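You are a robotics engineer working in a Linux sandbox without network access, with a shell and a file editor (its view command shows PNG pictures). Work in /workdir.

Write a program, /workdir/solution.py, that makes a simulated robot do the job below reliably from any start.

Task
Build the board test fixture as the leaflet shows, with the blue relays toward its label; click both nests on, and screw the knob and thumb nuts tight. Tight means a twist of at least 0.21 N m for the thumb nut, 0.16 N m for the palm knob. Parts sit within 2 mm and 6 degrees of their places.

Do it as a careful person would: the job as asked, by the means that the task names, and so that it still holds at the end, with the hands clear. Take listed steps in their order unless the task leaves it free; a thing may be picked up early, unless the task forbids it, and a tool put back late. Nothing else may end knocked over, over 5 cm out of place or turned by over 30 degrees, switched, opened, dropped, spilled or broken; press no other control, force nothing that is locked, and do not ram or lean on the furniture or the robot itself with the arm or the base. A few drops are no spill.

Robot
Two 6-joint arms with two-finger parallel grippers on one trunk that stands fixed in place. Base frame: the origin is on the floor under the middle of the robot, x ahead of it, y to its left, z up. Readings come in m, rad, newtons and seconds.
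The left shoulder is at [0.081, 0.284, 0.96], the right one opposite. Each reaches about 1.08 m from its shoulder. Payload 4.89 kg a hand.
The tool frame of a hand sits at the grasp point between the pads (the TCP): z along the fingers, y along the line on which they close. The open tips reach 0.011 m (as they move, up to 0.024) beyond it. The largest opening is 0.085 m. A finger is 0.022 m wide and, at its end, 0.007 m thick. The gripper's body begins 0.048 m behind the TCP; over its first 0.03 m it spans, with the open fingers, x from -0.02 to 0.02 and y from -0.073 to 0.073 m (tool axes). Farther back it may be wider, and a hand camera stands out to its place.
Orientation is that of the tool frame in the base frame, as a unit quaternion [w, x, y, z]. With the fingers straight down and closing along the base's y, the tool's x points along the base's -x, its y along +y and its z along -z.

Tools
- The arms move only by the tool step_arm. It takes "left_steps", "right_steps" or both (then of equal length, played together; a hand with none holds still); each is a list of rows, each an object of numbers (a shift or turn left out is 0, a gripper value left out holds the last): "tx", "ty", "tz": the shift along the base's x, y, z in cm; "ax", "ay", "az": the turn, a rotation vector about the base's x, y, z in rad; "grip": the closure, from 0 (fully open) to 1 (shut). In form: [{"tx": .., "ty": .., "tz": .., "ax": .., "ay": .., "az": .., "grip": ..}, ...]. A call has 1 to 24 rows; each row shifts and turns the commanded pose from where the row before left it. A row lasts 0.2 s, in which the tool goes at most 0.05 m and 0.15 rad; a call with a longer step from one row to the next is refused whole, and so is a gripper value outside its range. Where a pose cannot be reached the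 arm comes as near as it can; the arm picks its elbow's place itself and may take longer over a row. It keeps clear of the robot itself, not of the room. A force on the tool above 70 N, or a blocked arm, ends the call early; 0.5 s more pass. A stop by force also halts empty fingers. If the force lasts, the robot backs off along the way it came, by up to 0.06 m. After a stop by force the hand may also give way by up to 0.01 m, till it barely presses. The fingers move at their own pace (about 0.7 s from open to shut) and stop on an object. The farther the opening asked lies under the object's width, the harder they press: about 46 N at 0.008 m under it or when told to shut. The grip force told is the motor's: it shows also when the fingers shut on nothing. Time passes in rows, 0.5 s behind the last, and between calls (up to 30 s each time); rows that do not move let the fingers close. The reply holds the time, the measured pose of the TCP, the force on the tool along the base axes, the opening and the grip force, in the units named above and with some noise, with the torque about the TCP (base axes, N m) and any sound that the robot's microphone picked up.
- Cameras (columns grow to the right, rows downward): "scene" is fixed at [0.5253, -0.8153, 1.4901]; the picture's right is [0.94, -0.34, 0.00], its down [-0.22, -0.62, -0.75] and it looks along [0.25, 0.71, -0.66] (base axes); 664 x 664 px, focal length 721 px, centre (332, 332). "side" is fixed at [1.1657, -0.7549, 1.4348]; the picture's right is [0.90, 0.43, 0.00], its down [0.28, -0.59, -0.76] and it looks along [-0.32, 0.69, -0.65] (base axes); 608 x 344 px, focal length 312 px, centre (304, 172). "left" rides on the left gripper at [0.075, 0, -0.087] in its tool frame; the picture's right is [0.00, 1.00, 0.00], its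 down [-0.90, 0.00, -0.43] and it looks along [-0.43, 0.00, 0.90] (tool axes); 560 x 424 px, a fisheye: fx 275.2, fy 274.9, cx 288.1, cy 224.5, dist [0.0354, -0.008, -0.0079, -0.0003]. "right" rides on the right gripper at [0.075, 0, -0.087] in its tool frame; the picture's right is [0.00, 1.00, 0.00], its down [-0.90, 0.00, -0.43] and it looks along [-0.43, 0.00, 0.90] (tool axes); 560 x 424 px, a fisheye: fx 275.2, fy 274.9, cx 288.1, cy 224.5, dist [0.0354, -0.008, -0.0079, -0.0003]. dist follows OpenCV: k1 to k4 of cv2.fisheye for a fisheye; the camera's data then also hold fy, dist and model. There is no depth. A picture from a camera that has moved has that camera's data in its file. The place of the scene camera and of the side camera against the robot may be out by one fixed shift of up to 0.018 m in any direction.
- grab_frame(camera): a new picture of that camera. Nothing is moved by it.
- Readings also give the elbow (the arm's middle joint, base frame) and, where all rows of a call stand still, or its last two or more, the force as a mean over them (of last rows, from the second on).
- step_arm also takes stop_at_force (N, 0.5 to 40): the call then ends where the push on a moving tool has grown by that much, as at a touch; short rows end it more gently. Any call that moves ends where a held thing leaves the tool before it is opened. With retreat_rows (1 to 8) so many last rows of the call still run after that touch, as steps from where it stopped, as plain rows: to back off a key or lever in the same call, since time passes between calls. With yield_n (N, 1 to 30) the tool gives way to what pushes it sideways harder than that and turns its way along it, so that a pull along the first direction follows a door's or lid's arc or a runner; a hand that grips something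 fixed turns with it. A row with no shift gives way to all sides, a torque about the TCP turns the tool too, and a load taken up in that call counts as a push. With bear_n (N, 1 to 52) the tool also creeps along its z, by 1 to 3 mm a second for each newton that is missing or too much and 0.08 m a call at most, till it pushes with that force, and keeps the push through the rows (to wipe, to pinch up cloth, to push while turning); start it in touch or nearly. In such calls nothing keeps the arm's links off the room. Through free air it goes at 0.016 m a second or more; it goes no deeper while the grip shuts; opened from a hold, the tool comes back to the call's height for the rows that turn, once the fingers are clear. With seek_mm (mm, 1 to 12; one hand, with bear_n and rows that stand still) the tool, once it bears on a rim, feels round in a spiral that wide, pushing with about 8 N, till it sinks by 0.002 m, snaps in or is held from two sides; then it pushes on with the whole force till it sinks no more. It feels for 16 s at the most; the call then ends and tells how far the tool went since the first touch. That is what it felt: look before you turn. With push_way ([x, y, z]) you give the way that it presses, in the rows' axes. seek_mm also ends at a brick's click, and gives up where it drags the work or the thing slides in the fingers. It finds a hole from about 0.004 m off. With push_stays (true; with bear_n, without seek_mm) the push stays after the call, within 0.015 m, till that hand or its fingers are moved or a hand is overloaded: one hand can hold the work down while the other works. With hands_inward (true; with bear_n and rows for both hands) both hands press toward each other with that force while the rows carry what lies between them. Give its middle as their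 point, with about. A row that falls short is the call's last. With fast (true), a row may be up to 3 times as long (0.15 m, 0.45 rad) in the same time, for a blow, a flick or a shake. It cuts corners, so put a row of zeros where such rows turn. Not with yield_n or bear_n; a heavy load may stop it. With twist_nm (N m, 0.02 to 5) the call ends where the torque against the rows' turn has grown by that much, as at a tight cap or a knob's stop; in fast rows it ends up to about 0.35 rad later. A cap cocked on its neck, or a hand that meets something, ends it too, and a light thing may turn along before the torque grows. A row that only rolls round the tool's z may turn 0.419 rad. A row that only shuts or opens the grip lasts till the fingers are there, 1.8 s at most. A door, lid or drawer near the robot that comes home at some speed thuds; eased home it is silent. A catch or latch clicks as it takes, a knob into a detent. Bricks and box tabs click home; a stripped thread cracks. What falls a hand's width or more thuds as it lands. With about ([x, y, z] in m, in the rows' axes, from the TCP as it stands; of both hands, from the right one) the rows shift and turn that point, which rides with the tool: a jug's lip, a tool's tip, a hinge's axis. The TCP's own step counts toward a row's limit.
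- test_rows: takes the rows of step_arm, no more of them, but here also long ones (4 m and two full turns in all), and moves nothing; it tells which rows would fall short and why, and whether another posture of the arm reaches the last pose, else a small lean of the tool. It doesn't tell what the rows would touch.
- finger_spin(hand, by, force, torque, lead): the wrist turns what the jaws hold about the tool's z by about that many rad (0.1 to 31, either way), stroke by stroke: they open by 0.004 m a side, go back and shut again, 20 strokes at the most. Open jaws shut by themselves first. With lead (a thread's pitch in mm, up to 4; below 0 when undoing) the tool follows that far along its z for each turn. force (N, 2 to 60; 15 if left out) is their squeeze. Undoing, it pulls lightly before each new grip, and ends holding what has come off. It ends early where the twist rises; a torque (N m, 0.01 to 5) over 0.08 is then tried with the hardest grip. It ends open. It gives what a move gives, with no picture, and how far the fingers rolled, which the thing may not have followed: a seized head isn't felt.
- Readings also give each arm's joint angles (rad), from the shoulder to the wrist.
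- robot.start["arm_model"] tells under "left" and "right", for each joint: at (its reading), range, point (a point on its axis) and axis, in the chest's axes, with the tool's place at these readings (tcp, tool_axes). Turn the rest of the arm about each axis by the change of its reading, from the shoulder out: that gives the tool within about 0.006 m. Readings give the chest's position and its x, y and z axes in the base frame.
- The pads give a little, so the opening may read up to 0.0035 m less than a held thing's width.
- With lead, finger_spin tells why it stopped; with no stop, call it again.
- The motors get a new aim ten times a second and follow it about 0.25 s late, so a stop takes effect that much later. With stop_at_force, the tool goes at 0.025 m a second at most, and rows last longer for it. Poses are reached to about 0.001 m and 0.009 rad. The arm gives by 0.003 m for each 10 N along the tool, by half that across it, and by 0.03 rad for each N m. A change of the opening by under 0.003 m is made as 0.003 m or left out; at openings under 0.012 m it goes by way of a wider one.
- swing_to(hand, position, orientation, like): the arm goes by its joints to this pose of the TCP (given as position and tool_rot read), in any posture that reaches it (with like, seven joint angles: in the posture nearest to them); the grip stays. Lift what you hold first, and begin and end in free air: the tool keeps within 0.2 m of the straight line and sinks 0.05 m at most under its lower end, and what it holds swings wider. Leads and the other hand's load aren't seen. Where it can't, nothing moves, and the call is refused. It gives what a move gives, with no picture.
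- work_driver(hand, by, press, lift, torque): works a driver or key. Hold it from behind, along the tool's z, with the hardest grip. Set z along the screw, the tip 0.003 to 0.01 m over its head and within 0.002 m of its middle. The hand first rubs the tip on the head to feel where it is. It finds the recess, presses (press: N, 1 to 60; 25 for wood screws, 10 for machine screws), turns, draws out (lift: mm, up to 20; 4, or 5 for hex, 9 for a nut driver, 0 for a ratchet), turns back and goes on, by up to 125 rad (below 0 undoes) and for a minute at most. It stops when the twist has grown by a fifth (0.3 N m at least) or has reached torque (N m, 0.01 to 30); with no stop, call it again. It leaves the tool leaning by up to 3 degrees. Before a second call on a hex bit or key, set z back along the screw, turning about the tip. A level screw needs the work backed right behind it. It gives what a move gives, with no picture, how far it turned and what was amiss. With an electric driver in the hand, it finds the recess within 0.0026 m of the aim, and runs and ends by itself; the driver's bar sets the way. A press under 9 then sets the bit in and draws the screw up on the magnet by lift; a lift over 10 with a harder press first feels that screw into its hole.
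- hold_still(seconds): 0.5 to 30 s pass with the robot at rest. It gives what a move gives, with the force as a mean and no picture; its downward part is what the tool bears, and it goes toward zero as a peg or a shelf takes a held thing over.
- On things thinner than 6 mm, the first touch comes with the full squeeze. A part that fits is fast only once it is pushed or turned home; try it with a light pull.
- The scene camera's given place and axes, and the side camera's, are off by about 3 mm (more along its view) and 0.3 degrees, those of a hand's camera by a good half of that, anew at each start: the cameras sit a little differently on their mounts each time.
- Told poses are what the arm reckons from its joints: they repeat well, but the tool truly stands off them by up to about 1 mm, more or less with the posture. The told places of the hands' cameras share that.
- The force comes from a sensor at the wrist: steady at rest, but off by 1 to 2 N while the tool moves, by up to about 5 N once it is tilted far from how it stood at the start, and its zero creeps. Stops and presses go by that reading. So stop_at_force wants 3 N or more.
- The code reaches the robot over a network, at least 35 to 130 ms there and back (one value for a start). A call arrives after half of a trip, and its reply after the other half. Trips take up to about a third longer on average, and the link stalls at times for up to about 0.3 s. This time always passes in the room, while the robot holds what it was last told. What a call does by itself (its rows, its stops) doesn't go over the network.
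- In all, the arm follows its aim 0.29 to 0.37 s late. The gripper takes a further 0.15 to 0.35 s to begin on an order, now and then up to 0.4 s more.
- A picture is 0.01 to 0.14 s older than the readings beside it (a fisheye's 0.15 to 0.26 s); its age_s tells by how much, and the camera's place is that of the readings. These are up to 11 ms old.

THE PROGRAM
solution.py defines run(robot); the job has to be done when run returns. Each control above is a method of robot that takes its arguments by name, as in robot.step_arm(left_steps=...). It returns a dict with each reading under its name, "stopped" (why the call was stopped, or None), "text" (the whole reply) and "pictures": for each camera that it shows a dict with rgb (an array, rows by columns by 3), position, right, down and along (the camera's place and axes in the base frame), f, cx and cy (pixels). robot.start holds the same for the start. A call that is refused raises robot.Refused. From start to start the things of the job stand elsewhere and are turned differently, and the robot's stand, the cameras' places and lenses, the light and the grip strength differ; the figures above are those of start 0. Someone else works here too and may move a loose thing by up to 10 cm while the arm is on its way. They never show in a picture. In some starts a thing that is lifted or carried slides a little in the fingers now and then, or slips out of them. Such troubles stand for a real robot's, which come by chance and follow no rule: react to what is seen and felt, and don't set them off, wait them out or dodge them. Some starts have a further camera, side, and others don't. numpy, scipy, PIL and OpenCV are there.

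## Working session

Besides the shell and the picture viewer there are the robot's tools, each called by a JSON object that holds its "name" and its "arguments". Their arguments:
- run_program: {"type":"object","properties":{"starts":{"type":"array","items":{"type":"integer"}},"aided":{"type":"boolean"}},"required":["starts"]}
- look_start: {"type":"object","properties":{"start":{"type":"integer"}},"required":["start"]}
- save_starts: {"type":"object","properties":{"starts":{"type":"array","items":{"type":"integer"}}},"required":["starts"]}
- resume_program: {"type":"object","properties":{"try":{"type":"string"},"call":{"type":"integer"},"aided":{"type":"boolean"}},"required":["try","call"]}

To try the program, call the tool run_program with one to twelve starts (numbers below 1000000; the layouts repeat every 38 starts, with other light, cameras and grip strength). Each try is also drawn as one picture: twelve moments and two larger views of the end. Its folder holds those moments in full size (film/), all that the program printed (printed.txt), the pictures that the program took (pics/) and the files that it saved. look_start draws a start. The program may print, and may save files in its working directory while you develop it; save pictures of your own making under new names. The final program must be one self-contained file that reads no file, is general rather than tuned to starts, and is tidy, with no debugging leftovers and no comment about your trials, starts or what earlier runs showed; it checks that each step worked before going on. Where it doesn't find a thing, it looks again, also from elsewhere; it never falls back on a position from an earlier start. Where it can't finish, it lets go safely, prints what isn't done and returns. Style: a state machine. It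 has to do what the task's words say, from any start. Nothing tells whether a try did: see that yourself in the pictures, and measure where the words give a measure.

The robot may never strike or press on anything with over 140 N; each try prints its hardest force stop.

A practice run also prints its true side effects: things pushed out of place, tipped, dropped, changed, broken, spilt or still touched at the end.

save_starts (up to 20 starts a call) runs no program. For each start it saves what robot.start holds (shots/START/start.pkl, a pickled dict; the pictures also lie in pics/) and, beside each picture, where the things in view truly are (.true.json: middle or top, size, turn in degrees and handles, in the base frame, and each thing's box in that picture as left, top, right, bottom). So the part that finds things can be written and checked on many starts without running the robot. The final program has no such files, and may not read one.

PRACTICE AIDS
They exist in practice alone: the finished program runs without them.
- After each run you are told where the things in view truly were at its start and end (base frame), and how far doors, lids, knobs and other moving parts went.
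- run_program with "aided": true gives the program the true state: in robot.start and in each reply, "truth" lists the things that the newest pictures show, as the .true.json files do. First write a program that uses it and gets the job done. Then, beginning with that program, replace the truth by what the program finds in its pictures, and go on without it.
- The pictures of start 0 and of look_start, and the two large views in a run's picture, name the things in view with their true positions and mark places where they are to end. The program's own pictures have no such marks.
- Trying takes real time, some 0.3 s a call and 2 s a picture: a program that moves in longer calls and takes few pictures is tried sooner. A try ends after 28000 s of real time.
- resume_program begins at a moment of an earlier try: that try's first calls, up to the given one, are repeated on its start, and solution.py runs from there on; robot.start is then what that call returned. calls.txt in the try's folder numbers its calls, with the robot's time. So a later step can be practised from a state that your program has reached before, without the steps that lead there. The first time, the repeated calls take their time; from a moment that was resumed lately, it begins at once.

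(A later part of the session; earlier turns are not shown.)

```bash
cd /workdir && cat src/d_world.py
```

```text
# ---------------------------------------------------------------- finding things

PLAUSIBLE, CERTAIN = 0.5, 0.65
STANDING = leeway((20, 20, 8), (0.1, 0.1, 30))
# Ways in which a held part may have moved: how unlikely it is, the slide in mm, the tilt in degrees, the search in mm.
SLIDES = ((0, (0.7, 0.3, 0.6), 1.2, 2.5), (0.1, (1, 0.3, 5), 2, 6), (0.18, (6, 0.3, 6), 12, 8))


def ranked(options):
    """Tuples in the order of their first item, the greatest first."""
    return sorted(options, key=lambda option: -option[0])


def best(options):
    return next(iter(ranked(options)), (0, None))


def paint_at(views, name, points):
    """How much points in space look like a paint, on average over the views that show them."""
    total, weights = np.zeros(points.shape[:-1]), 0.05
    for view in views:
        weight = view.shows(points) * (0.4 / np.linalg.norm(points - view.eye, axis=-1)) ** 2
        total += weight * sample(view.paint(name), view.project(points)) / 255
        weights = weights + weight
    return total / weights


def best_views(views, point, count=3):
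    """The sharpest views of a point, from different sides."""
    chosen = []
    for view in sorted(views, key=lambda view: -view.scale(point)):
        if view.shows(point) and all(unit(view.eye - point) @ unit(other.eye - point) < 0.995 for other in chosen):
            chosen.append(view)
    return chosen[:count]


def silhouette_scores(kind, attitudes, middles, view, others):
    """How well each attitude, with its middle at each of some points, covers the kind's paints in a view."""
    shape, typical = kind.shape, middles[len(middles) // 2]
    zoom = 13 / (shape.radius * view.scale(typical))
    pixels = np.clip(view.project(middles), -30, view.size + 30)
    corner = pixels.min(0) - 16 / zoom
    cells = np.rint((pixels - corner) * zoom).astype(int) - 16
    known = view.drawn(others, lambda paint: 1 + (paint in kind.paints))
    trust = view.open * np.where(known == 1, 0.3, 1)
    layers = [trust * (view.paint(name) * (known < 2) / 255 - 0.35) for name in kind.paints]
    image = cv2.GaussianBlur(np.dstack(layers).astype(np.float32), (0, 0), 0.4 / zoom)
    image = cv2.warpAffine(image, zoom * np.c_[np.eye(2), -corner], tuple(cells.max(0) + 33))
    scores = []
    for attitude in attitudes:
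        pose = shift(typical) @ attitude @ shift(-shape.middle)
        stencil = view.drawn([(shape, pose)], lambda paint: [float(paint == name) for name in kind.paints],
                             view.project(typical) - 16 / zoom, zoom, np.zeros((33, 33, len(layers)), np.float32))
        scores.append(cv2.matchTemplate(image, stencil, cv2.TM_CCORR)[cells[:, 1], cells[:, 0]])
    return np.array(scores) / 13 ** 2


def at_rest(shape, pose, others):
    """Whether a body could lie like this: borne up round its middle and not sunk into anything."""
    points = apply(pose, np.vstack([cloud(shape).mean(0), cloud(shape)]))
    distance = distance_to(others, points)
    borne = np.float32((points - points[0])[distance < 2.5 * MM, :2] / MM)
    return (len(borne) > 0 and np.mean(distance < -2 * MM) < 0.4 and points[:, 2].min() > BENCH - 4 * MM
            and cv2.pointPolygonTest(cv2.convexHull(borne), (0, 0), True) > -2.5)


def credibility(shape, pose, views, others):
    """The match, lessened for a pose that is not at rest, and for a colourless part against a confusing ground."""
    score = match(shape, pose, views, others) * (1 if shape.radius > 0.1 or at_rest(shape, pose, others) else 0.75)
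    if shape.solids[0].paint in ("white", "black"):
        middle = apply(pose, shape.middle)
        grounds = [first_hits(others, view.eye, unit(middle - view.eye)[None])[1] for view in views]
        score *= 1 - 0.25 * np.isin(grounds, ("", "metal", "orange"), invert=True).mean()
    return score + 0.05 * (pose[2, 2] > 0.9999)


def settle(kind, pose, views, others):
    """Fits a rough pose, by preference as standing flat, and tells how credible it is."""
    shape, search = kind.shape, 2 * MM + 0.12 * kind.shape.radius
    poses = [fit(shape, pose, views, FREE, search, others)] if kind.grips else []
    if abs(pose[2, 2]) > 0.999:
        poses.append(fit(shape, pose, views, STANDING if kind.grips else LEVEL, search, others))
        clearance = apply(poses[-1], shape.corners)[:, 2].min() - BENCH
        if kind.grips and clearance < 4 * MM:
            poses[-1] = fit(shape, shift(-clearance * Z) @ poses[-1], views, LEVEL, search / 2, others)
    return best((credibility(shape, pose, views, others), pose) for pose in poses)


def locate(kind, point, sight, views, others):
    """The best match and pose of a kind of thing that was sighted along a line through a point."""
    shape, attitudes = kind.shape, kind.attitudes()
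    rests = np.array([BENCH - apply(attitude, shape.corners - shape.middle)[:, 2].min() for attitude in attitudes])
    if kind.grips:
        heights = np.arange(max(rests.min(), point[2] - 0.02), point[2] + 0.026, min(shape.radius / 8, 4 * MM))
    else:
        rests = np.full(len(rests), BENCH + shape.middle[2])
        heights = rests[:1]
    aside = np.linspace(-0.7, 0.7, 15) * shape.radius
    offsets = grid(heights - point[2], aside, aside)
    middles = point + offsets @ [sight / sight[2], X, Y]
    scores = np.mean([silhouette_scores(kind, attitudes, middles, view, others) for view in views], 0)
    floating = middles[:, 2] - rests[:, None]
    scores -= 9 * (floating < -3 * MM) + 0.02 * (floating > 3 * MM)
    merit = scores.max(1)
    best_by_tip = {tuple(attitudes[k][2].round(2)): k for k in np.argsort(merit)}
    poses = [shift(middles[scores[k].argmax()]) @ attitudes[k] @ shift(-shape.middle)
             for k in {*best_by_tip.values(), *np.argsort(-merit)[:3]}
             if merit[k] > max(0.03, (0.75 if k else 0.4) * merit.max())]
    score, pose = best(settle(kind, pose, views, others) for pose in poses)
    slides = np.arange(-3, 4) * 0.012 if kind.long and 0 < score < 0.72 else ()
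    return best([(score, pose), *(settle(kind, pose @ shift(X * slide), views, others) for slide in slides)])


def locate_by_outline(kind, top, views, others):
    """The best match and pose of a flat thing that only its edges tell from the bench."""
    xs, ys = np.arange(-720, 721, 3) * MM, np.arange(-420, 361, 3) * MM
    across, along = (np.arange(-32, 33) * 3 * MM,) * 2
    trials = []
    for level in (0, 0.012, 0.02):
        spots = apply(top, grid(xs, ys, [level + 8 * MM])).reshape(len(xs), len(ys), 3)
        edge, paint = (paint_at(views, name, spots) for name in ("edge", kind.paints[0]))
        image = np.float32(np.dstack([edge, paint * (1 - edge)]))
        for yaw in np.arange(0, 180, 4) * DEG:
            own = np.abs(grid(across, along) @ turn(Z * yaw)[:2, :2])
            outside = (own - kind.shape.corners.max(0)[:2]).max(1).reshape(65, 65)
            rim, face = np.abs(outside) < 2.5 * MM, outside < -6 * MM
            scores = cv2.matchTemplate(image, np.float32(np.dstack([rim / rim.sum(), face / face.sum()])), cv2.TM_CCORR)
            _, score, _, (column, row) = cv2.minMaxLoc(scores)
            trials.append((score, top @ shift((xs[row + 32], ys[column + 32], level)) @ turn(Z * yaw)))
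    return best(settle(kind, pose, best_views(views, pose[:3, 3]), others) for _, pose in ranked(trials)[:6])


def seen_in_hand(kind, hold, view, others):
    """The pose of a held part in the tool's axes: as expected, unless it has plainly sunk or shifted."""
    shape, expected, options = kind.shape, view.tool @ hold, [(0.42, hold)]
    axes = aligned(view.tool, Z, -Z)[:3, :3]
    for doubt, slide, tilt, search in SLIDES:
        prior = leeway(slide, (0.3, tilt, 0.5), axes)
        pose = fit(shape, expected, [view], prior, search * MM, others)
        shrunk = view.drawn([(shape, pose)]).sum() / (view.drawn([(shape, expected)]).sum() + 1)
        score = match(shape, pose, [view], others) * min(1, shrunk / 0.9)
        surprise = gap(expected, pose) @ prior @ gap(expected, pose)
        options.append((score - doubt - 0.02 * min(surprise, 10), inverse(view.tool) @ pose))
        if score > 0.58 and surprise < 3:
            break
    return best(options)[1]


def sweep(merit, centre, span):
    """The pose on the bench's level with the most merit, sought within a span of x, y and heading round a pose."""
    for counts in ((29, 27, 19), (11, 11, 11)):
        trials = span * grid(*(np.linspace(-1, 1, count) for count in counts))
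        poses = centre @ np.array([shift((x, y, 0)) @ turn(Z * yaw) for x, y, yaw in trials])
        merits = np.concatenate([merit(batch) for batch in np.split(poses, counts[0])])
        centre, span = poses[merits.argmax()], np.divide(span, 8)
    return centre


def find_leaflet(views):
    """The pose of the leaflet, the most striking thing on the bench."""
    across, up = grid(np.linspace(-0.19, 0.19, 9), (0.025, 0.08, 0.15)).T
    face = np.c_[across, up * np.cos(60 * DEG), up * np.sin(60 * DEG)]
    around = np.vstack([grid(np.linspace(-0.19, 0.19, 9), [-0.03], [0]), face[:3] - 0.06 * X, face[-3:] + 0.06 * X])

    def merit(poses):
        inside, outside = (paint_at(views, "print", apply(poses, points)).mean(1) for points in (face, around))
        return inside - 0.7 * outside

    rough = sweep(merit, shift((0.95, -0.15, BENCH)) @ turn(-Z * np.pi / 2), (0.65, 0.35, 62 * DEG))
    return fit(LEAFLET, rough, views, LEVEL, 25 * MM)


def find_top(views, leaflet):
    """The pose of the bench's top, by the change of tone at its ends and front; its y points to the back."""
    xs, ys = np.arange(-1000, 1000, 4) * MM, np.arange(-800, 400, 4) * MM
    spots = apply(leaflet, grid(xs, ys, [0])).reshape(len(xs), len(ys), 3)
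    tones = np.float32(np.dstack([paint_at(views, name, spots) for name in ("grey", "light")]))
    ends, front = grid((-1, 1), np.linspace(-0.95, 0.2, 12), [0]), grid(np.linspace(-0.95, 0.95, 30), [-1], [0])
    outline = np.vstack([ends, front])
    probes = np.vstack([outline * (*BENCH_HALVES, 0) + np.trunc(outline) * off * MM for off in (-40, -14, -4, 4, 14)])

    def merit(poses):
        cells = (apply(inverse(leaflet) @ poses, probes)[..., 1::-1] - (ys[0], xs[0])) / (4 * MM)
        deep, inner, just_in, just_out, outer = np.split(sample(tones, cells), 5, 1)
        within, across, sharp = (ramp(np.abs(step).sum(-1), 0.02, 0.2)
                                 for step in (deep - inner, inner - outer, just_in - just_out))
        return ((across + sharp) * (1 - within) * (outer.sum(-1) > 0.05)).mean(1)

    return sweep(merit, aligned(leaflet, Z, Z) @ shift((0, -0.13, BENCH - leaflet[2, 3])), (0.16, 0.06, 15 * DEG))


def find_cartons(views, top):
    """Generous boxes round the cardboard cartons along the back of the bench."""
    xs, ys = np.arange(-660, 661, 6), np.arange(-20, 361, 6)
    seen = paint_at(views, "card", apply(top, grid(xs, ys, [45]) * MM).reshape(len(xs), len(ys), 3)) > 0.45
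    solid = cv2.morphologyEx(seen.astype(np.uint8), cv2.MORPH_OPEN, np.ones((4, 4)))
    boxes = [box("card", 6 * rows + 24, 6 * columns + 24, 0, 70, (xs[row] + 3 * rows, ys[column] + 3 * columns))
             for column, row, columns, rows, _ in cv2.connectedComponentsWithStats(solid)[2][1:]]
    return [(Shape([carton]), top) for carton in boxes]


@dataclass(eq=False)
class Thing:
    kind: Kind
    pose: np.ndarray
    score: float
    sharpness: float

    @property
    def middle(self):
        return apply(self.pose, self.kind.shape.middle)


class World:
    """What stands on the bench, as far as the pictures have shown it."""

    def __init__(self):
        self.leaflet, self.top, self.scenery, self.things = None, None, [], []
        self.berth = 0.055
        self.fixture, self.fitted = FIXTURE, []

    def find_furniture(self, views):
        self.leaflet = find_leaflet(views)
        self.top = find_top(views, self.leaflet)

    def all(self, kind):
        return sorted((thing for thing in self.things if thing.kind is kind), key=lambda thing: -thing.score)

    @property
    def base(self):
        return next(iter(self.all(self.fixture)), None)

    @property
    def due(self):
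        """The kind of part that goes on next."""
        return next((kind for kind in STEPS if self.free_seats(kind)), None)

    def bodies(self, *without):
        return [(thing.kind.shape, thing.pose) for thing in self.things if thing not in without] + self.scenery

    def sure_bodies(self, kind):
        """All bodies but the doubtful finds of a kind."""
        return self.bodies(*(thing for thing in self.all(kind) if thing.score <= CERTAIN))

    def free_seats(self, kind):
        return [seat for seat in kind.seats()
                if not any(done is kind and np.allclose(pose[:2, 3], seat[:2, 3]) for done, pose in self.fitted)]

    def turned_seats(self, kind):
        """The free seats, each in all the turns that the part's symmetry allows."""
        return [seat @ spin for seat in self.free_seats(kind) for spin in kind.spins()]

    def assemble(self, fitted):
        """Notes which parts, each with its seat, the fixture now has."""
        base, self.fitted = self.base, fitted
        shape = joined([(BASE, frame()), *((kind.shape, seat) for kind, seat in fitted)])
        self.fixture = Kind("base", shape, ("slate", "white", "orange"), 1)
        if base:
            base.kind = self.fixture

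    def forget(self, thing):
        self.things = [other for other in self.things if other is not thing]

    def on_fixture(self, part):
        points = apply(inverse(self.base.pose) @ part.pose, cloud(part.kind.shape))
        return (np.abs(points[:, :2]) < (0.098, 0.053)).all(1).any()

    def sits(self, kind, seat, views, least):
        """Whether views show a fitted part in its seat, rather than missing, raised or askew."""
        shape, base = kind.shape, self.base.pose
        others = [(BASE, base), *((done.shape, base @ place) for done, place in self.fitted if place is not seat),
                  *self.bodies(self.base)]
        snug, loose = leeway((0.5, 0.5, 0.7 + kind.rest), (1, 1, 4)), leeway((3, 3, 4), (6, 6, 8))
        score = match(shape, fit(shape, base @ seat, views, snug, 3 * MM, others), views, others)
        rivals = [fit(shape, raised(base @ seat, height * MM), views, loose, 4 * MM, others) for height in (0, 6, 12)]
        if len(views) > 1 and score < CERTAIN:
            rivals.append(locate(kind, apply(base @ seat, shape.middle), -Z, views, others)[1])
        return score > least and all(kind.seated(base @ seat, pose) or match(shape, pose, views, others) < score + 0.1
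                                     for pose in rivals if pose is not None)

    def on_bench(self, point):
        return (np.abs(apply(inverse(self.top), point)[:2]) < BENCH_HALVES + 0.01).all()

    def seat_under(self, part):
        """The free seat that a part stands on or just over, turned as the part is; else None."""
        kind, pose = part.kind, inverse(self.base.pose) @ part.kind.ends(part.pose)[0]
        seats = [seat for seat in self.turned_seats(kind) if kind.seated(seat, pose)]
        return min(seats, key=lambda seat: abs(gap(seat, pose)[5]), default=None)

    def update(self, views, wanted, focus=None):
        """Checks known things against new views, then looks for wanted kinds, and for any part near a focus."""
        before = list(self.things)
        for thing in before:
            self.review(thing, views)
        wanted = [self.fixture, *wanted, *(thing.kind for thing in before if thing not in self.things)]
        for kind in (self.fixture, *map(KINDS.get, PLAINEST_FIRST)):
            metal = kind.paints[0] == "metal"
            if kind in wanted and self.lacks(kind):
                if metal:
                    self.accept(kind, *locate_by_outline(kind, self.top, views, self.sure_bodies(kind)), views)
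                else:
                    self.notice(kind, views, lambda point: self.lacks(kind))
                self.try_seats(kind, views)
            elif focus is not None and kind.grips and not metal and self.free_seats(kind):
                self.notice(kind, views, lambda point: np.linalg.norm((point - focus)[:2]) < 0.06)
        for thing in [thing for thing in self.things if thing not in before and thing.score < CERTAIN]:
            self.review(thing, views)

    def try_seats(self, kind, views):
        """Looks whether a missing part of the step in hand has fallen into a seat."""
        for seat in self.free_seats(kind) if self.base and kind is self.due else ():
            self.try_pose(kind, raised(self.base.pose @ seat, kind.rest * MM), views)

    def try_pose(self, kind, pose, views):
        """Looks whether a missing part lies about as a pose has it."""
        clearest = best_views(views, apply(pose, kind.shape.middle))
        if len(clearest) > 1 and self.lacks(kind):
            self.accept(kind, *settle(kind, pose, clearest, self.sure_bodies(kind)), clearest)

    def lacks(self, kind):
        return sum(thing.score > CERTAIN for thing in self.all(kind)) < len(self.free_seats(kind))

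    def review(self, thing, views):
        kind, views = thing.kind, best_views(views, thing.middle)
        if len(views) > 1 and views[0].scale(thing.middle) > min(0.9 * thing.sharpness, 1100):
            others = self.bodies(thing)
            lying = kind.grips and abs(thing.pose[2, 2]) < 0.999
            thing.pose = fit(kind.shape, thing.pose, views, FREE if lying else LEVEL, 4 * MM, others)
            thing.score = credibility(kind.shape, thing.pose, views, others)
            thing.sharpness = views[0].scale(thing.middle)
            if thing.score < PLAUSIBLE * (0.7 if kind is self.fixture else 1):
                self.forget(thing)

    def sightings(self, kind, views):
        """Patches of the kind's paint and size, as points in space with their views, sharpest first."""
        found, shape, paint = [], kind.shape, kind.paints[0]
        alike = (paint, "print", "card")
        bodies = [body for body in self.sure_bodies(kind) if any(solid.paint in alike for solid in body[0].solids)]
        for view in views:
            claimed = view.drawn(bodies, lambda other: int(other in alike))
            mask = (view.paint(paint) > 110) & view.open & (cv2.dilate(claimed, np.ones((5, 5))) == 0)
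            thin = np.ones((int(0.2 * shape.radius * view.focal[0] / (view.eye[2] - BENCH + 0.1)) + 1,) * 2)
            _, labels, stats, middles = cv2.connectedComponentsWithStats(
                cv2.morphologyEx(np.uint8(mask), cv2.MORPH_OPEN, thin))
            points = view.at_height(middles, BENCH + min(shape.middle[2], 0.02))
            for label, point in enumerate(points[1:], 1):
                size = stats[label, 4] / (view.scale(point) * shape.radius) ** 2
                if 0.15 < size < 10 and view.scale(point) > 560 and self.on_bench(point):
                    if kind.grips and self.base:
                        patch = np.argwhere(labels == label)[::stats[label, 4] // 20 + 1, ::-1]
                        point = self.perch(kind, patch, point, view, views)
                    found.append((point, view))
        return sorted(found, key=lambda sighting: -sighting[1].scale(sighting[0]))

    def perch(self, kind, patch, point, view, views):
        """Where a patch of pixels lies: at a point on the bench, or nearer if other views put it on the fixture."""
        heights = point[2] + np.arange(0, 0.11, 5 * MM)
        points = view.at_height(view.project(point), heights[:, None])
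        borne = distance_to([(self.fixture.shape, self.base.pose)], points) < min(kind.shape.radius, 0.021)
        others = [other for other in best_views(views, point, 4) if other is not view]
        if not borne[4:].any() or not others:
            return point
        agreement = paint_at(others, kind.paints[0], view.at_height(patch, heights[:, None, None])).mean(1)
        return points[np.argmax(np.where(borne, agreement, -1) - heights)]

    def notice(self, kind, views, worth_a_try):
        tried = [thing.middle for thing in self.all(kind) if thing.score > CERTAIN]
        for point, view in self.sightings(kind, views):
            sight, clearest = unit(point - view.eye), best_views(views, point)
            fresh = all(np.linalg.norm(np.cross(other - point, sight)) > 0.5 * kind.shape.radius for other in tried)
            if fresh and len(clearest) > 1 and worth_a_try(point):
                self.accept(kind, *locate(kind, point, sight, clearest, self.sure_bodies(kind)), clearest)
                tried += [point, *(thing.middle for thing in self.all(kind) if thing.score > CERTAIN)]

    def accept(self, kind, score, pose, views):
        """Takes in a find, in place of poorer finds of its kind on the same spot."""
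        if score > (PLAUSIBLE if self.lacks(kind) else CERTAIN):
            new = Thing(kind, pose, score, max(view.scale(pose[:3, 3]) for view in views))
            rivals = [old for old in self.all(kind) if np.linalg.norm(old.middle - new.middle) < kind.shape.radius / 2]
            if all(old.score < score for old in rivals):
                self.things = [thing for thing in self.things if thing not in rivals] + [new]
        if not self.lacks(kind):
            self.things = [thing for thing in self.things if thing.kind is not kind or thing.score > CERTAIN]
```

```bash
cd /workdir && ls && wc -l src/*.py dev/*.py && cat solution.py | tail -30
```

```text
dev
first
pics
runs
shots
solution.py
src
src_021
src_022
src_024
src_026
src_027
start0
v
   242 src/a_geometry.py
    40 src/b1_hand.py
    39 src/b2_parts.py
   108 src/b3_kinds.py
   278 src/c_view.py
   385 src/d_world.py
   150 src/e_arms.py
    95 src/f_space.py
   238 src/g_plan.py
    94 src/g_turning.py
   480 src/h_job.py
     2 dev/build.py
    11 dev/calls.py
    12 dev/camq.py
   331 dev/e1.py
    71 dev/e2.py
    19 dev/ed.py
    25 dev/ex.py
    60 dev/exp.py
    84 dev/exp2.py
    15 dev/first.py
    27 dev/gt.py
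   152 dev/harness.py
     9 dev/keys.py
    23 dev/lg.py
    69 dev/lib.py
    13 dev/m.py
    36 dev/mc.py
    30 dev/meas.py
    25 dev/meas1.py
    36 dev/meas2.py
    34 dev/meas3.py
    22 dev/meas4.py
    14 dev/mont.py
    12 dev/nt.py
    25 dev/pl.py
    30 dev/reach.py
    22 dev/rec.py
    15 dev/smoke.py
    14 dev/stats.py
     3 dev/stub.py
    24 dev/sv.py
    19 dev/t1.py
    10 dev/t8.py
    10 dev/tq.py
    21 dev/tt.py
    28 dev/tv.py
  3502 total
import os, sys
sys.path.insert(0, '/workdir/dev')
from harness import run, OPT
OPT.update(resume=(27,116,601), probe=True)
```

```bash
cd /workdir && cat src/h_job.py
```

```text
# ---------------------------------------------------------------- the job

# Where the hands first look for the leaflet: x, y and heading of the left hand, then of the right.
LOOKOUTS = (((0.5, 0.28, 0), (0.55, -0.5, -0.3)), ((0.66, 0.17, -0.3), (0.7, -0.2, 0)),
            ((0.6, 0.25, 0.4), (0.62, -0.38, -0.7)), ((0.5, 0.1, 0), (0.45, -0.3, -0.2)))
# Where a thing that is looked at lies in the tool's axes; searches also give the columns and rows of their grid.
SEARCHES = ((5, 2, (0.05, 0.03, 0.19)), (9, 4, (0.03, 0, 0.11)))
CLOSE_UPS = ((0.025, 0.04, 0.085), (0.025, -0.04, 0.085))
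ROUND_ABOUT = ((0.03, 0.07, 0.15), (0.03, -0.07, 0.15), (0.1, 0, 0.13), (-0.01, 0, 0.12))
MOST_SETBACKS, MOST_SETBACKS_IN_ALL = 16, 90
SNUG_TWIST, EASED, SLACK = 0.2, 2.2, 7.0


class Job:
    """A state machine: each state does one step, checks it, and returns the next state."""

    def __init__(self, robot):
        self.arms, self.world = Arms(robot), World()
        self.hand = self.kind = self.part = self.plan = self.seat = self.last_seen = None
        self.holding = self.shaken = self.lost = self.finished = False
        self.views, self.shunned, self.missed, self.unsearched = [], [], [], []
        self.free_thread = self.setbacks = self.setbacks_in_all = 0

    def run(self):
        state = self.find_bench
        while state:
            try:
                state = state()
            except Exception as trouble:
                print(f"{state.__name__}: {trouble}")
                self.setbacks, self.setbacks_in_all = self.setbacks + 1, self.setbacks_in_all + 1
                state = self.recover if self.patience() > -4 else None
        missing = [kind.name for kind in STEPS for _ in self.world.free_seats(kind)]
        print("The fixture is built." if self.finished else "Not done: " + ", ".join([*missing, "tightening the nuts"]))

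    def patience(self):
        return min(MOST_SETBACKS - self.setbacks, MOST_SETBACKS_IN_ALL - self.setbacks_in_all)

    # ------------------------------------------------------------ states: finding

    def find_bench(self):
        for lookout in LOOKOUTS:
            self.arms.play({hand: self.arms.path(hand, [tool_pose((x, y, 1.06), heading) @ turn(-0.4 * Y)] * 3)
                            for hand, (x, y, heading) in zip(HANDS, lookout)})
            self.views += [self.arms.look(hand) for hand in HANDS]
            if len(self.views) > 2:
                self.world.find_furniture(self.views)
                if match(LEAFLET, self.world.leaflet, self.views) > 0.38:
                    return self.survey
        return None

    def survey(self):
        world = self.world
        for spot in self.bench_spots(5, 2):
            self.views += self.peek(spot, (0.02, 0, 0.21))
        for index, view in enumerate(self.views):
            self.views[index] = self.arms.develop(view.hand, view.picture, view.tool, view.width)
        world.find_furniture(self.views)
        world.scenery = [(LEAFLET, world.leaflet), *find_cartons(self.views, world.top)]
        world.update(self.views, KINDS.values())
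        return self.choose

    def choose(self):
        """Picks the next part, first of all one that has fallen on the fixture."""
        world, kind = self.world, self.world.due
        if kind is not self.kind:
            self.kind, self.shunned, self.missed, self.unsearched, self.setbacks = kind, [], [], [], 0
        if self.patience() <= 0:
            return self.withdraw
        if self.lost:
            return self.follow
        if not world.base or kind and not world.all(kind):
            return self.search
        if not kind:
            return self.level
        self.part = max(world.all(kind), key=lambda part: (min(part.score, CERTAIN) + 0.1 * world.on_fixture(part)
                                                           - 0.06 * self.failures(part)))
        return self.audit if self.shaken and not world.on_fixture(self.part) else self.study

    def follow(self):
        """Looks round the place where a part went missing."""
        self.lost = False
        self.scan([(self.last_seen, offset) for offset in ROUND_ABOUT], lambda: not self.world.lacks(self.kind))
        return self.choose

    def search(self):
        """Looks over all the bench, outward from where a part last went missing, and then again from lower down."""
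        world = self.world
        if not self.unsearched:
            start = self.bench_spots(1, 1)[0] if self.last_seen is None else self.last_seen
            for columns, rows, offset in SEARCHES:
                spots = sorted(self.bench_spots(columns, rows), key=lambda spot: np.linalg.norm(spot - start))
                self.unsearched += [(spot, offset) for spot in spots]
        if self.scan(self.unsearched, lambda: world.base and (self.holding or not self.kind or world.all(self.kind))):
            return self.carry if self.holding else self.choose
        self.setbacks += MOST_SETBACKS // 3
        raise Setback("nothing found")

    def study(self):
        """Looks closely at the chosen part and its neighbours, and plans how to move it."""
        world, kind, spot = self.world, self.kind, self.part.middle
        draft = plan_move(world, self.part, self.shunned)
        world.forget(self.part)
        misses = sum(np.linalg.norm(missed - spot) < 0.025 for missed in self.missed)
        world.update(self.close_ups(spot, [draft.hand] if draft else HANDS, first=misses), [kind], spot)
        world.try_pose(kind, self.part.pose, self.views)
        part = min(world.all(kind), key=lambda part: np.linalg.norm(part.middle - spot), default=None)
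        if not world.base or not part or np.linalg.norm(part.middle - spot) > 0.025:
            self.setbacks += 0.5
            self.missed.append(spot)
            self.last_seen, self.lost = spot, self.part.score > CERTAIN and world.lacks(kind)
            return self.choose
        self.part, seat = part, world.seat_under(part)
        if seat is not None and part.score > CERTAIN:
            return self.fasten(seat, (inverse(world.base.pose @ seat) @ part.pose)[2, 3])
        by_way_of_bench = self.shaken and kind.long
        self.shaken = world.on_fixture(part)
        self.plan = (not by_way_of_bench and plan_move(world, part, self.shunned)
                     or plan_move(world, part, self.shunned, to_seat=False))
        return self.grasp if self.plan and self.failures(part) % 3 < 2 else self.drag

    # ------------------------------------------------------------ states: moving a part

    def grasp(self):
        plan, part, arms = self.plan, self.part, self.arms
        shape, others = part.kind.shape, self.world.bodies(part)
        self.shunned.append(plan.pick)
        arms.jaws(plan.hand, plan.opening)
        self.travel(plan.hand, raised(plan.pick, 0.035))
        views, own = [*self.views, self.look()], part.pose[:3, :3]
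        spin = 0.01 if part.kind.symmetry == ROUND else 3
        pose = fit(shape, part.pose, views, leeway((2, 2, 1), (0.3, 0.3, spin), own), 3 * MM, others)
        pose = fit(shape, pose, views[-1:], leeway((0.4, 0.4, 0.05), (0.01, 0.01, 0.01)), 2 * MM, others)
        if match(shape, pose, views[-1:], others) < 0.4 * part.score:
            self.last_seen = part.middle
            raise Setback(f"the {part.kind.name} has moved")
        pick = pose @ inverse(part.pose) @ plan.pick
        self.go(raised(pick, 0.03), pick, stride=0.01, stop_at_force=6)
        arms.expect_at(plan.hand, pick, 3.5 * MM)
        arms.jaws(plan.hand, plan.grip.width - 10 * MM)
        if abs(arms.width(plan.hand) - plan.grip.width) > 3.5 * MM:
            raise Setback(f"the fingers missed the {part.kind.name}")
        plan.hold = shift((inverse(arms.tool(plan.hand)) @ pick)[:3, 3] * (1, 0, 1)) @ plan.hold
        self.world.forget(part)
        self.holding = True
        if self.go(raised(arms.aim[plan.hand], 0.03), stride=0.01, stop_at_force=12):
            self.holding = False
            self.world.things.append(part)
            raise Setback(f"the {part.kind.name} is stuck")
        return self.carry if plan.goal.seat is not None else self.set_down

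    def drag(self):
        """Draws a part that cannot be gripped toward the open, under the tips of the shut fingers."""
        hand, *course = plan_drag(self.world, self.part, self.shunned)
        self.shunned.append(course[0] if hand else shift(self.part.middle))
        if not hand:
            raise Setback(f"no way to get at the {self.kind.name}")
        tool, way = course
        self.arms.jaws(hand, 0)
        self.travel(hand, raised(tool, 8 * MM))
        self.lower(2 * MM, 4)
        pressed = raised(self.arms.tool(hand), -1.8 * MM)
        self.go(shift(0.05 * way) @ pressed, shift(way) @ pressed, stride=5 * MM, stop_at_force=16)
        self.rise()
        self.part.pose = shift(way / 2) @ self.part.pose
        self.setbacks += 0.5
        return self.choose

    def carry(self):
        """Brings the part beside its seat, to see the fixture as it now stands, and then over it."""
        world, kind = self.world, self.kind
        if not world.base:
            return self.search
        if not self.aim_at(seat_goals(world, kind)):
            return self.set_down
        hover = self.over_goal((kind.lead_in + 15) * MM)
        inward = np.sign(hover[:3, 1] @ (ARM_AXIS[self.hand] - hover[:3, 3])) or 1
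        self.cross(self.hand, hover @ shift(Y * inward * (0.7 * kind.shape.radius + 0.015)))
        self.views = [self.look()]
        if not self.track_base(self.views, 7 * MM):
            return self.search
        self.travel(self.hand, self.over_goal((kind.lead_in + 5) * MM))
        self.views.append(self.look())
        return self.insert if self.track_base(self.views, 2.5 * MM) else self.search

    def insert(self):
        """Lowers the part onto its seat, and feels for the seat if it stops too high."""
        kind, rest = self.kind, self.kind.rest * MM
        highest = max(rest, min(place_lifts(Space(self.world), self.plan, self.plan.goal))) + 2.2 * MM
        self.go(self.over_goal((kind.lead_in + 2) * MM))
        for _ in range(3):
            if not self.lower(self.height_over_goal() - rest, 5 if kind.twist else 8):
                raise Setback(f"the {kind.name} met no seat")
            if self.height_over_goal() < highest:
                return self.push_home if kind.clicks else self.release
            self.arms.bear(self.hand, 12, seek_mm=3.5)
            self.expect_held()
            if kind.drop > 5:
                highest = max(highest, (kind.lead_in - 8) * MM)
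        raise Setback(f"the {kind.name} does not go in")

    def push_home(self):
        for force in (18, 28, 36):
            if not self.has_clicked():
                self.arms.bear(self.hand, force)
        return self.release

    def release(self):
        height = self.height_over_goal()
        self.let_go(Z)
        self.world.things.append(self.part)
        return self.fasten(self.plan.goal.seat, height)

    def set_down(self):
        """Stands the held part on a free place of the bench."""
        part, near = self.part, self.plan.goal.pose[:3, 3]
        self.cross(self.hand, self.arms.aim[self.hand])
        self.look()
        if not self.aim_at(bench_goals(self.world, Space(self.world), part.kind, near)):
            raise Setback(f"no place for the {part.kind.name}")
        self.travel(self.hand, self.over_goal(10 * MM))
        self.lower(10 * MM, 4)
        self.let_go(-self.arms.aim[self.hand][:3, 2])
        part.pose = self.plan.goal.pose
        self.world.things.append(part)
        self.setbacks += 0.5
        return self.choose

    # ------------------------------------------------------------ states: fastening

    def fasten(self, seat, height):
        """Chooses the state that follows once a part stands at some height over its seat."""
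        self.seat, self.free_thread = seat, height - 1.4 * MM
        self.part.pose = self.world.base.pose @ seat
        if self.kind.clicks and not self.has_clicked():
            return self.press_on
        return self.screw if self.kind.twist else self.check

    def press_on(self):
        """Presses a nest's rim down with the finger tips until it clicks."""
        plan = plan_move(self.world, self.part, [])
        if not plan:
            raise Setback("no way to press on the nest")
        self.arms.jaws(plan.hand, plan.grip.width - 11 * MM)
        self.travel(plan.hand, raised(plan.pick, 0.025))
        self.lower(0.015, 8)
        for force in (25, 40, 52):
            self.arms.bear(self.hand, force)
            if self.has_clicked():
                self.rise()
                return self.check
        raise Setback("the nest does not click")

    def screw(self):
        """Spins a knob or nut down its free thread; the nuts are tightened once both are on."""
        with self.turning(self.kind, self.seat) as part:
            part.spin(self.free_thread)
            if len(self.kind.places) == 1 and not part.tighten():
                raise Setback(f"the {self.kind.name} does not stay tight")
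        return self.check

    def check(self):
        """Looks whether the part sits in its place."""
        self.world.forget(self.part)
        self.world.assemble([*self.world.fitted, (self.kind, self.seat)])
        self.confirm(self.kind, self.seat, [self.look()])
        return self.choose

    def audit(self):
        """Looks whether a mishap has knocked anything out of its seat, as long as no plate holds it there."""
        world = self.world
        if world.fitted and not any(kind.long for kind, _ in world.fitted):
            views = self.close_ups(world.base.middle, HANDS, first=len(CLOSE_UPS), count=3)
            if not self.track_base(views, 7 * MM):
                return self.search
            for kind, seat in world.fitted:
                self.confirm(kind, seat, views)
        self.shaken = False
        return self.choose

    def level(self):
        """Runs one nut down till it bears and eases it, so that the plates cannot tip far under the other one."""
        with self.turning(*self.world.fitted[-1]) as nut:
            nut.drive(SNUG_TWIST)
            nut.ease(EASED)
        return self.tighten

    def tighten(self):
        """Tightens the other nut, and then each in turn, feeling whether it stays tight."""
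        with self.turning(*self.world.fitted[-2]) as nut:
            nut.ease(EASED)
            nut.drive(nut.kind.twist + TWIST_RESERVE / 2)
        held = []
        for kind, seat in reversed(self.world.fitted[-2:]):
            with self.turning(kind, seat) as nut:
                held.append(nut.tighten())
        self.finished = all(held)
        self.setbacks += MOST_SETBACKS // 4
        return self.withdraw if self.finished or self.patience() <= 2 else self.slacken

    def slacken(self):
        """Frees nuts that have jammed before both were tight."""
        for kind, seat in self.world.fitted[-2:]:
            with self.turning(kind, seat) as nut:
                nut.ease(SLACK)
        return self.level

    # ------------------------------------------------------------ states: troubles and the end

    def recover(self):
        """Backs the hand off upward, and has a part that it still holds put down."""
        self.shaken = True
        if self.hand and not self.holding and self.arms.reading[self.hand + "_grasp_force"] > 5:
            self.arms.jaws(self.hand, self.arms.width(self.hand) + 8 * MM)
        if self.hand:
            self.cross(self.hand, raised(self.arms.aim[self.hand], 0.02))
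        if not self.world.scenery:
            return self.find_bench
        return self.set_down if self.holding else self.choose

    def withdraw(self):
        self.cross(self.hand, PARKED[self.hand])
        return None

    # ------------------------------------------------------------ moves

    def go(self, *goals, **options):
        stopped = self.arms.move(self.hand, *goals, **options)
        if "leant on" in self.arms.reading["text"]:
            self.world.berth = min(self.world.berth + 0.012, 0.1)
        self.expect_held()
        return stopped

    def expect_held(self):
        """Notices a lost part and notes where to look for it."""
        slipped = "left the tool" in (self.arms.reading["stopped"] or "")
        if self.holding and (slipped or self.arms.width(self.hand) < self.plan.grip.width - 5 * MM):
            self.holding, self.lost, self.unsearched = False, True, []
            self.last_seen = np.r_[self.arms.tool(self.hand)[:2, 3], BENCH + 0.02]
            self.shunned.pop()
            raise Setback(f"the {self.part.kind.name} slipped out")

    def cross(self, hand, goal):
        """Takes a hand over everything to above a pose, with the other hand out of its way."""
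        if hand != self.hand and goal is not PARKED[hand]:
            self.cross(OTHER[hand], PARKED[OTHER[hand]])
        self.hand = hand
        bodies = [(hand_shape(round(self.arms.width(hand), 2)), frame()), *self.load()]
        outline = np.vstack([apply(pose, cloud(shape, 0.02)) for shape, pose in bodies])
        route = Space(self.world).route(hand, self.arms.aim[hand], goal, outline)
        for leg in route[:1], route[1:]:
            if np.abs(gap(self.arms.aim[hand], leg[-1])).max() > 2 * MM:
                self.go(*leg)
                self.arms.expect_at(hand, leg[-1])

    def travel(self, hand, goal):
        self.cross(hand, goal)
        if np.abs(gap(self.arms.aim[hand], goal)[:3]).max() > MM:
            self.go(goal, stride=0.02, stop_at_force=8)
            self.arms.expect_at(hand, goal)

    def lower(self, distance, force):
        """Goes straight down, a little farther than needed, and tells whether the tool met something."""
        return self.go(raised(self.arms.aim[self.hand], -distance - 9 * MM), stride=3 * MM, stop_at_force=force)

    def rise(self, way=Z):
        self.go(within_reach(self.hand, shift(0.03 * way) @ self.arms.aim[self.hand]), stride=0.01)

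    def let_go(self, way):
        self.arms.jaws(self.hand, self.plan.release)
        self.holding = False
        self.rise(way)

    def aim_at(self, goals):
        """Chooses among goals for the part as it now lies in the hand."""
        plan = cheapest(Space(self.world), self.part.kind, [replace(self.plan, cost=0, taken=True)], goals)
        self.plan = plan or self.plan
        return plan

    def over_goal(self, height):
        goal = self.plan.goal
        if goal.seat is not None:
            goal.pose = self.world.base.pose @ goal.seat
        return raised(goal.pose, height) @ inverse(self.plan.hold)

    def height_over_goal(self):
        return self.arms.tool(self.hand)[2, 3] - self.over_goal(0)[2, 3]

    def has_clicked(self):
        return self.arms.clicks > sum(kind.clicks for kind, _ in self.world.fitted)

    @contextmanager
    def turning(self, kind, seat):
        """Sets the open fingers round a knob or nut, and takes them off it afterwards."""
        base = self.world.base.pose
        hand, stroke = plan_stroke(self.world, kind, seat)
        self.arms.jaws(hand, kind.grips[0].width + 9 * MM)
        self.travel(hand, raised(stroke[0], 0.03))
        if not self.track_base([self.look()], 3 * MM):
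            raise Setback("the fixture has moved")
        turning = Turning(self.arms, hand, kind, self.world.base.pose @ inverse(base) @ stroke)
        self.go(raised(turning.poses[0], 0.025), turning.poses[0], stride=0.01, stop_at_force=6)
        self.arms.expect_at(hand, turning.poses[0], 2.5 * MM)
        yield turning
        turning.open()
        self.rise()

    # ------------------------------------------------------------ looks

    def load(self):
        return [(self.part.kind.shape, self.plan.hold)] if self.holding else []

    def look(self):
        """Takes a picture, and sees in it how a held part lies in the fingers."""
        view = self.arms.look(self.hand, self.load())
        if self.holding:
            self.plan.hold = seen_in_hand(self.part.kind, self.plan.hold, view, self.world.bodies())
        return view

    def peek(self, target, offset, hands=HANDS, earlier=()):
        """A list with the view of a target, or an empty one if no hand gets a view of it."""
        found = Space(self.world).viewpoint([self.hand] if self.holding else hands, target, offset, earlier)
        if not found:
            return []
        if not self.holding and self.arms.width(found[0]) < OPEN - MM:
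            self.cross(found[0], self.arms.aim[found[0]])
            self.arms.jaws(found[0], OPEN)
        self.cross(*found)
        return [self.look()]

    def close_ups(self, spot, hands, first=0, count=2):
        """Some views of a spot, from the first viewpoints that can be reached."""
        self.views = []
        for offset in np.roll(CLOSE_UPS + ROUND_ABOUT, -first, axis=0):
            if len(self.views) < count:
                self.views += self.peek(spot, offset, hands, self.views)
        return self.views

    def scan(self, stations, found):
        """Works off a list of places to look at until what is missing is found, and tells whether it was."""
        views = []
        while stations:
            views = views[-2:] + self.peek(*stations.pop(0), earlier=views[-2:])
            self.world.update(views, [self.kind] * (not self.holding))
            if found():
                return True
        return False

    def confirm(self, kind, seat, views):
        """Looks closer at a fitted part that views leave in doubt, and counts it as loose if it is not in its seat."""
        world, spot = self.world, apply(self.world.base.pose @ seat, kind.shape.middle)
        if not world.sits(kind, seat, views, 0.55):
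            views = self.close_ups(spot, HANDS)
            if not self.track_base(views, 3 * MM) or not world.sits(kind, seat, views, 0.33):
                world.assemble([done for done in world.fitted if done[1] is not seat])
                self.last_seen, self.lost, self.unsearched = spot, True, []
                raise Setback(f"the {kind.name} is not in its place")

    def track_base(self, views, search):
        """Refits the fixture; forgets it if it is no longer there."""
        base = self.world.base
        shape, others = base.kind.shape, self.world.bodies(base)
        base.pose = fit(shape, aligned(base.pose, Z, Z), views, leeway((5, 5, 1), (0.2, 0.2, 2)), search, others)
        if match(shape, base.pose, views, others) < 0.4:
            self.world.forget(base)
        return self.world.base

    def bench_spots(self, columns, rows):
        """Points that cover the bench, in a zigzag from left to right."""
        across, back = (np.arange(columns) + 0.5) / columns * 1.1 - 0.55, (np.arange(rows) + 0.5) / rows * 0.48 - 0.33
        return [apply(self.world.top, np.array([x, y, 0])) for k, x in enumerate(across) for y in back[::(-1) ** k]]

    def failures(self, part):
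        return sum(np.linalg.norm((pick[:3, 3] - part.middle)[:2]) < 0.015 for pick in self.shunned)


def run(robot):
    Job(robot).run()
```

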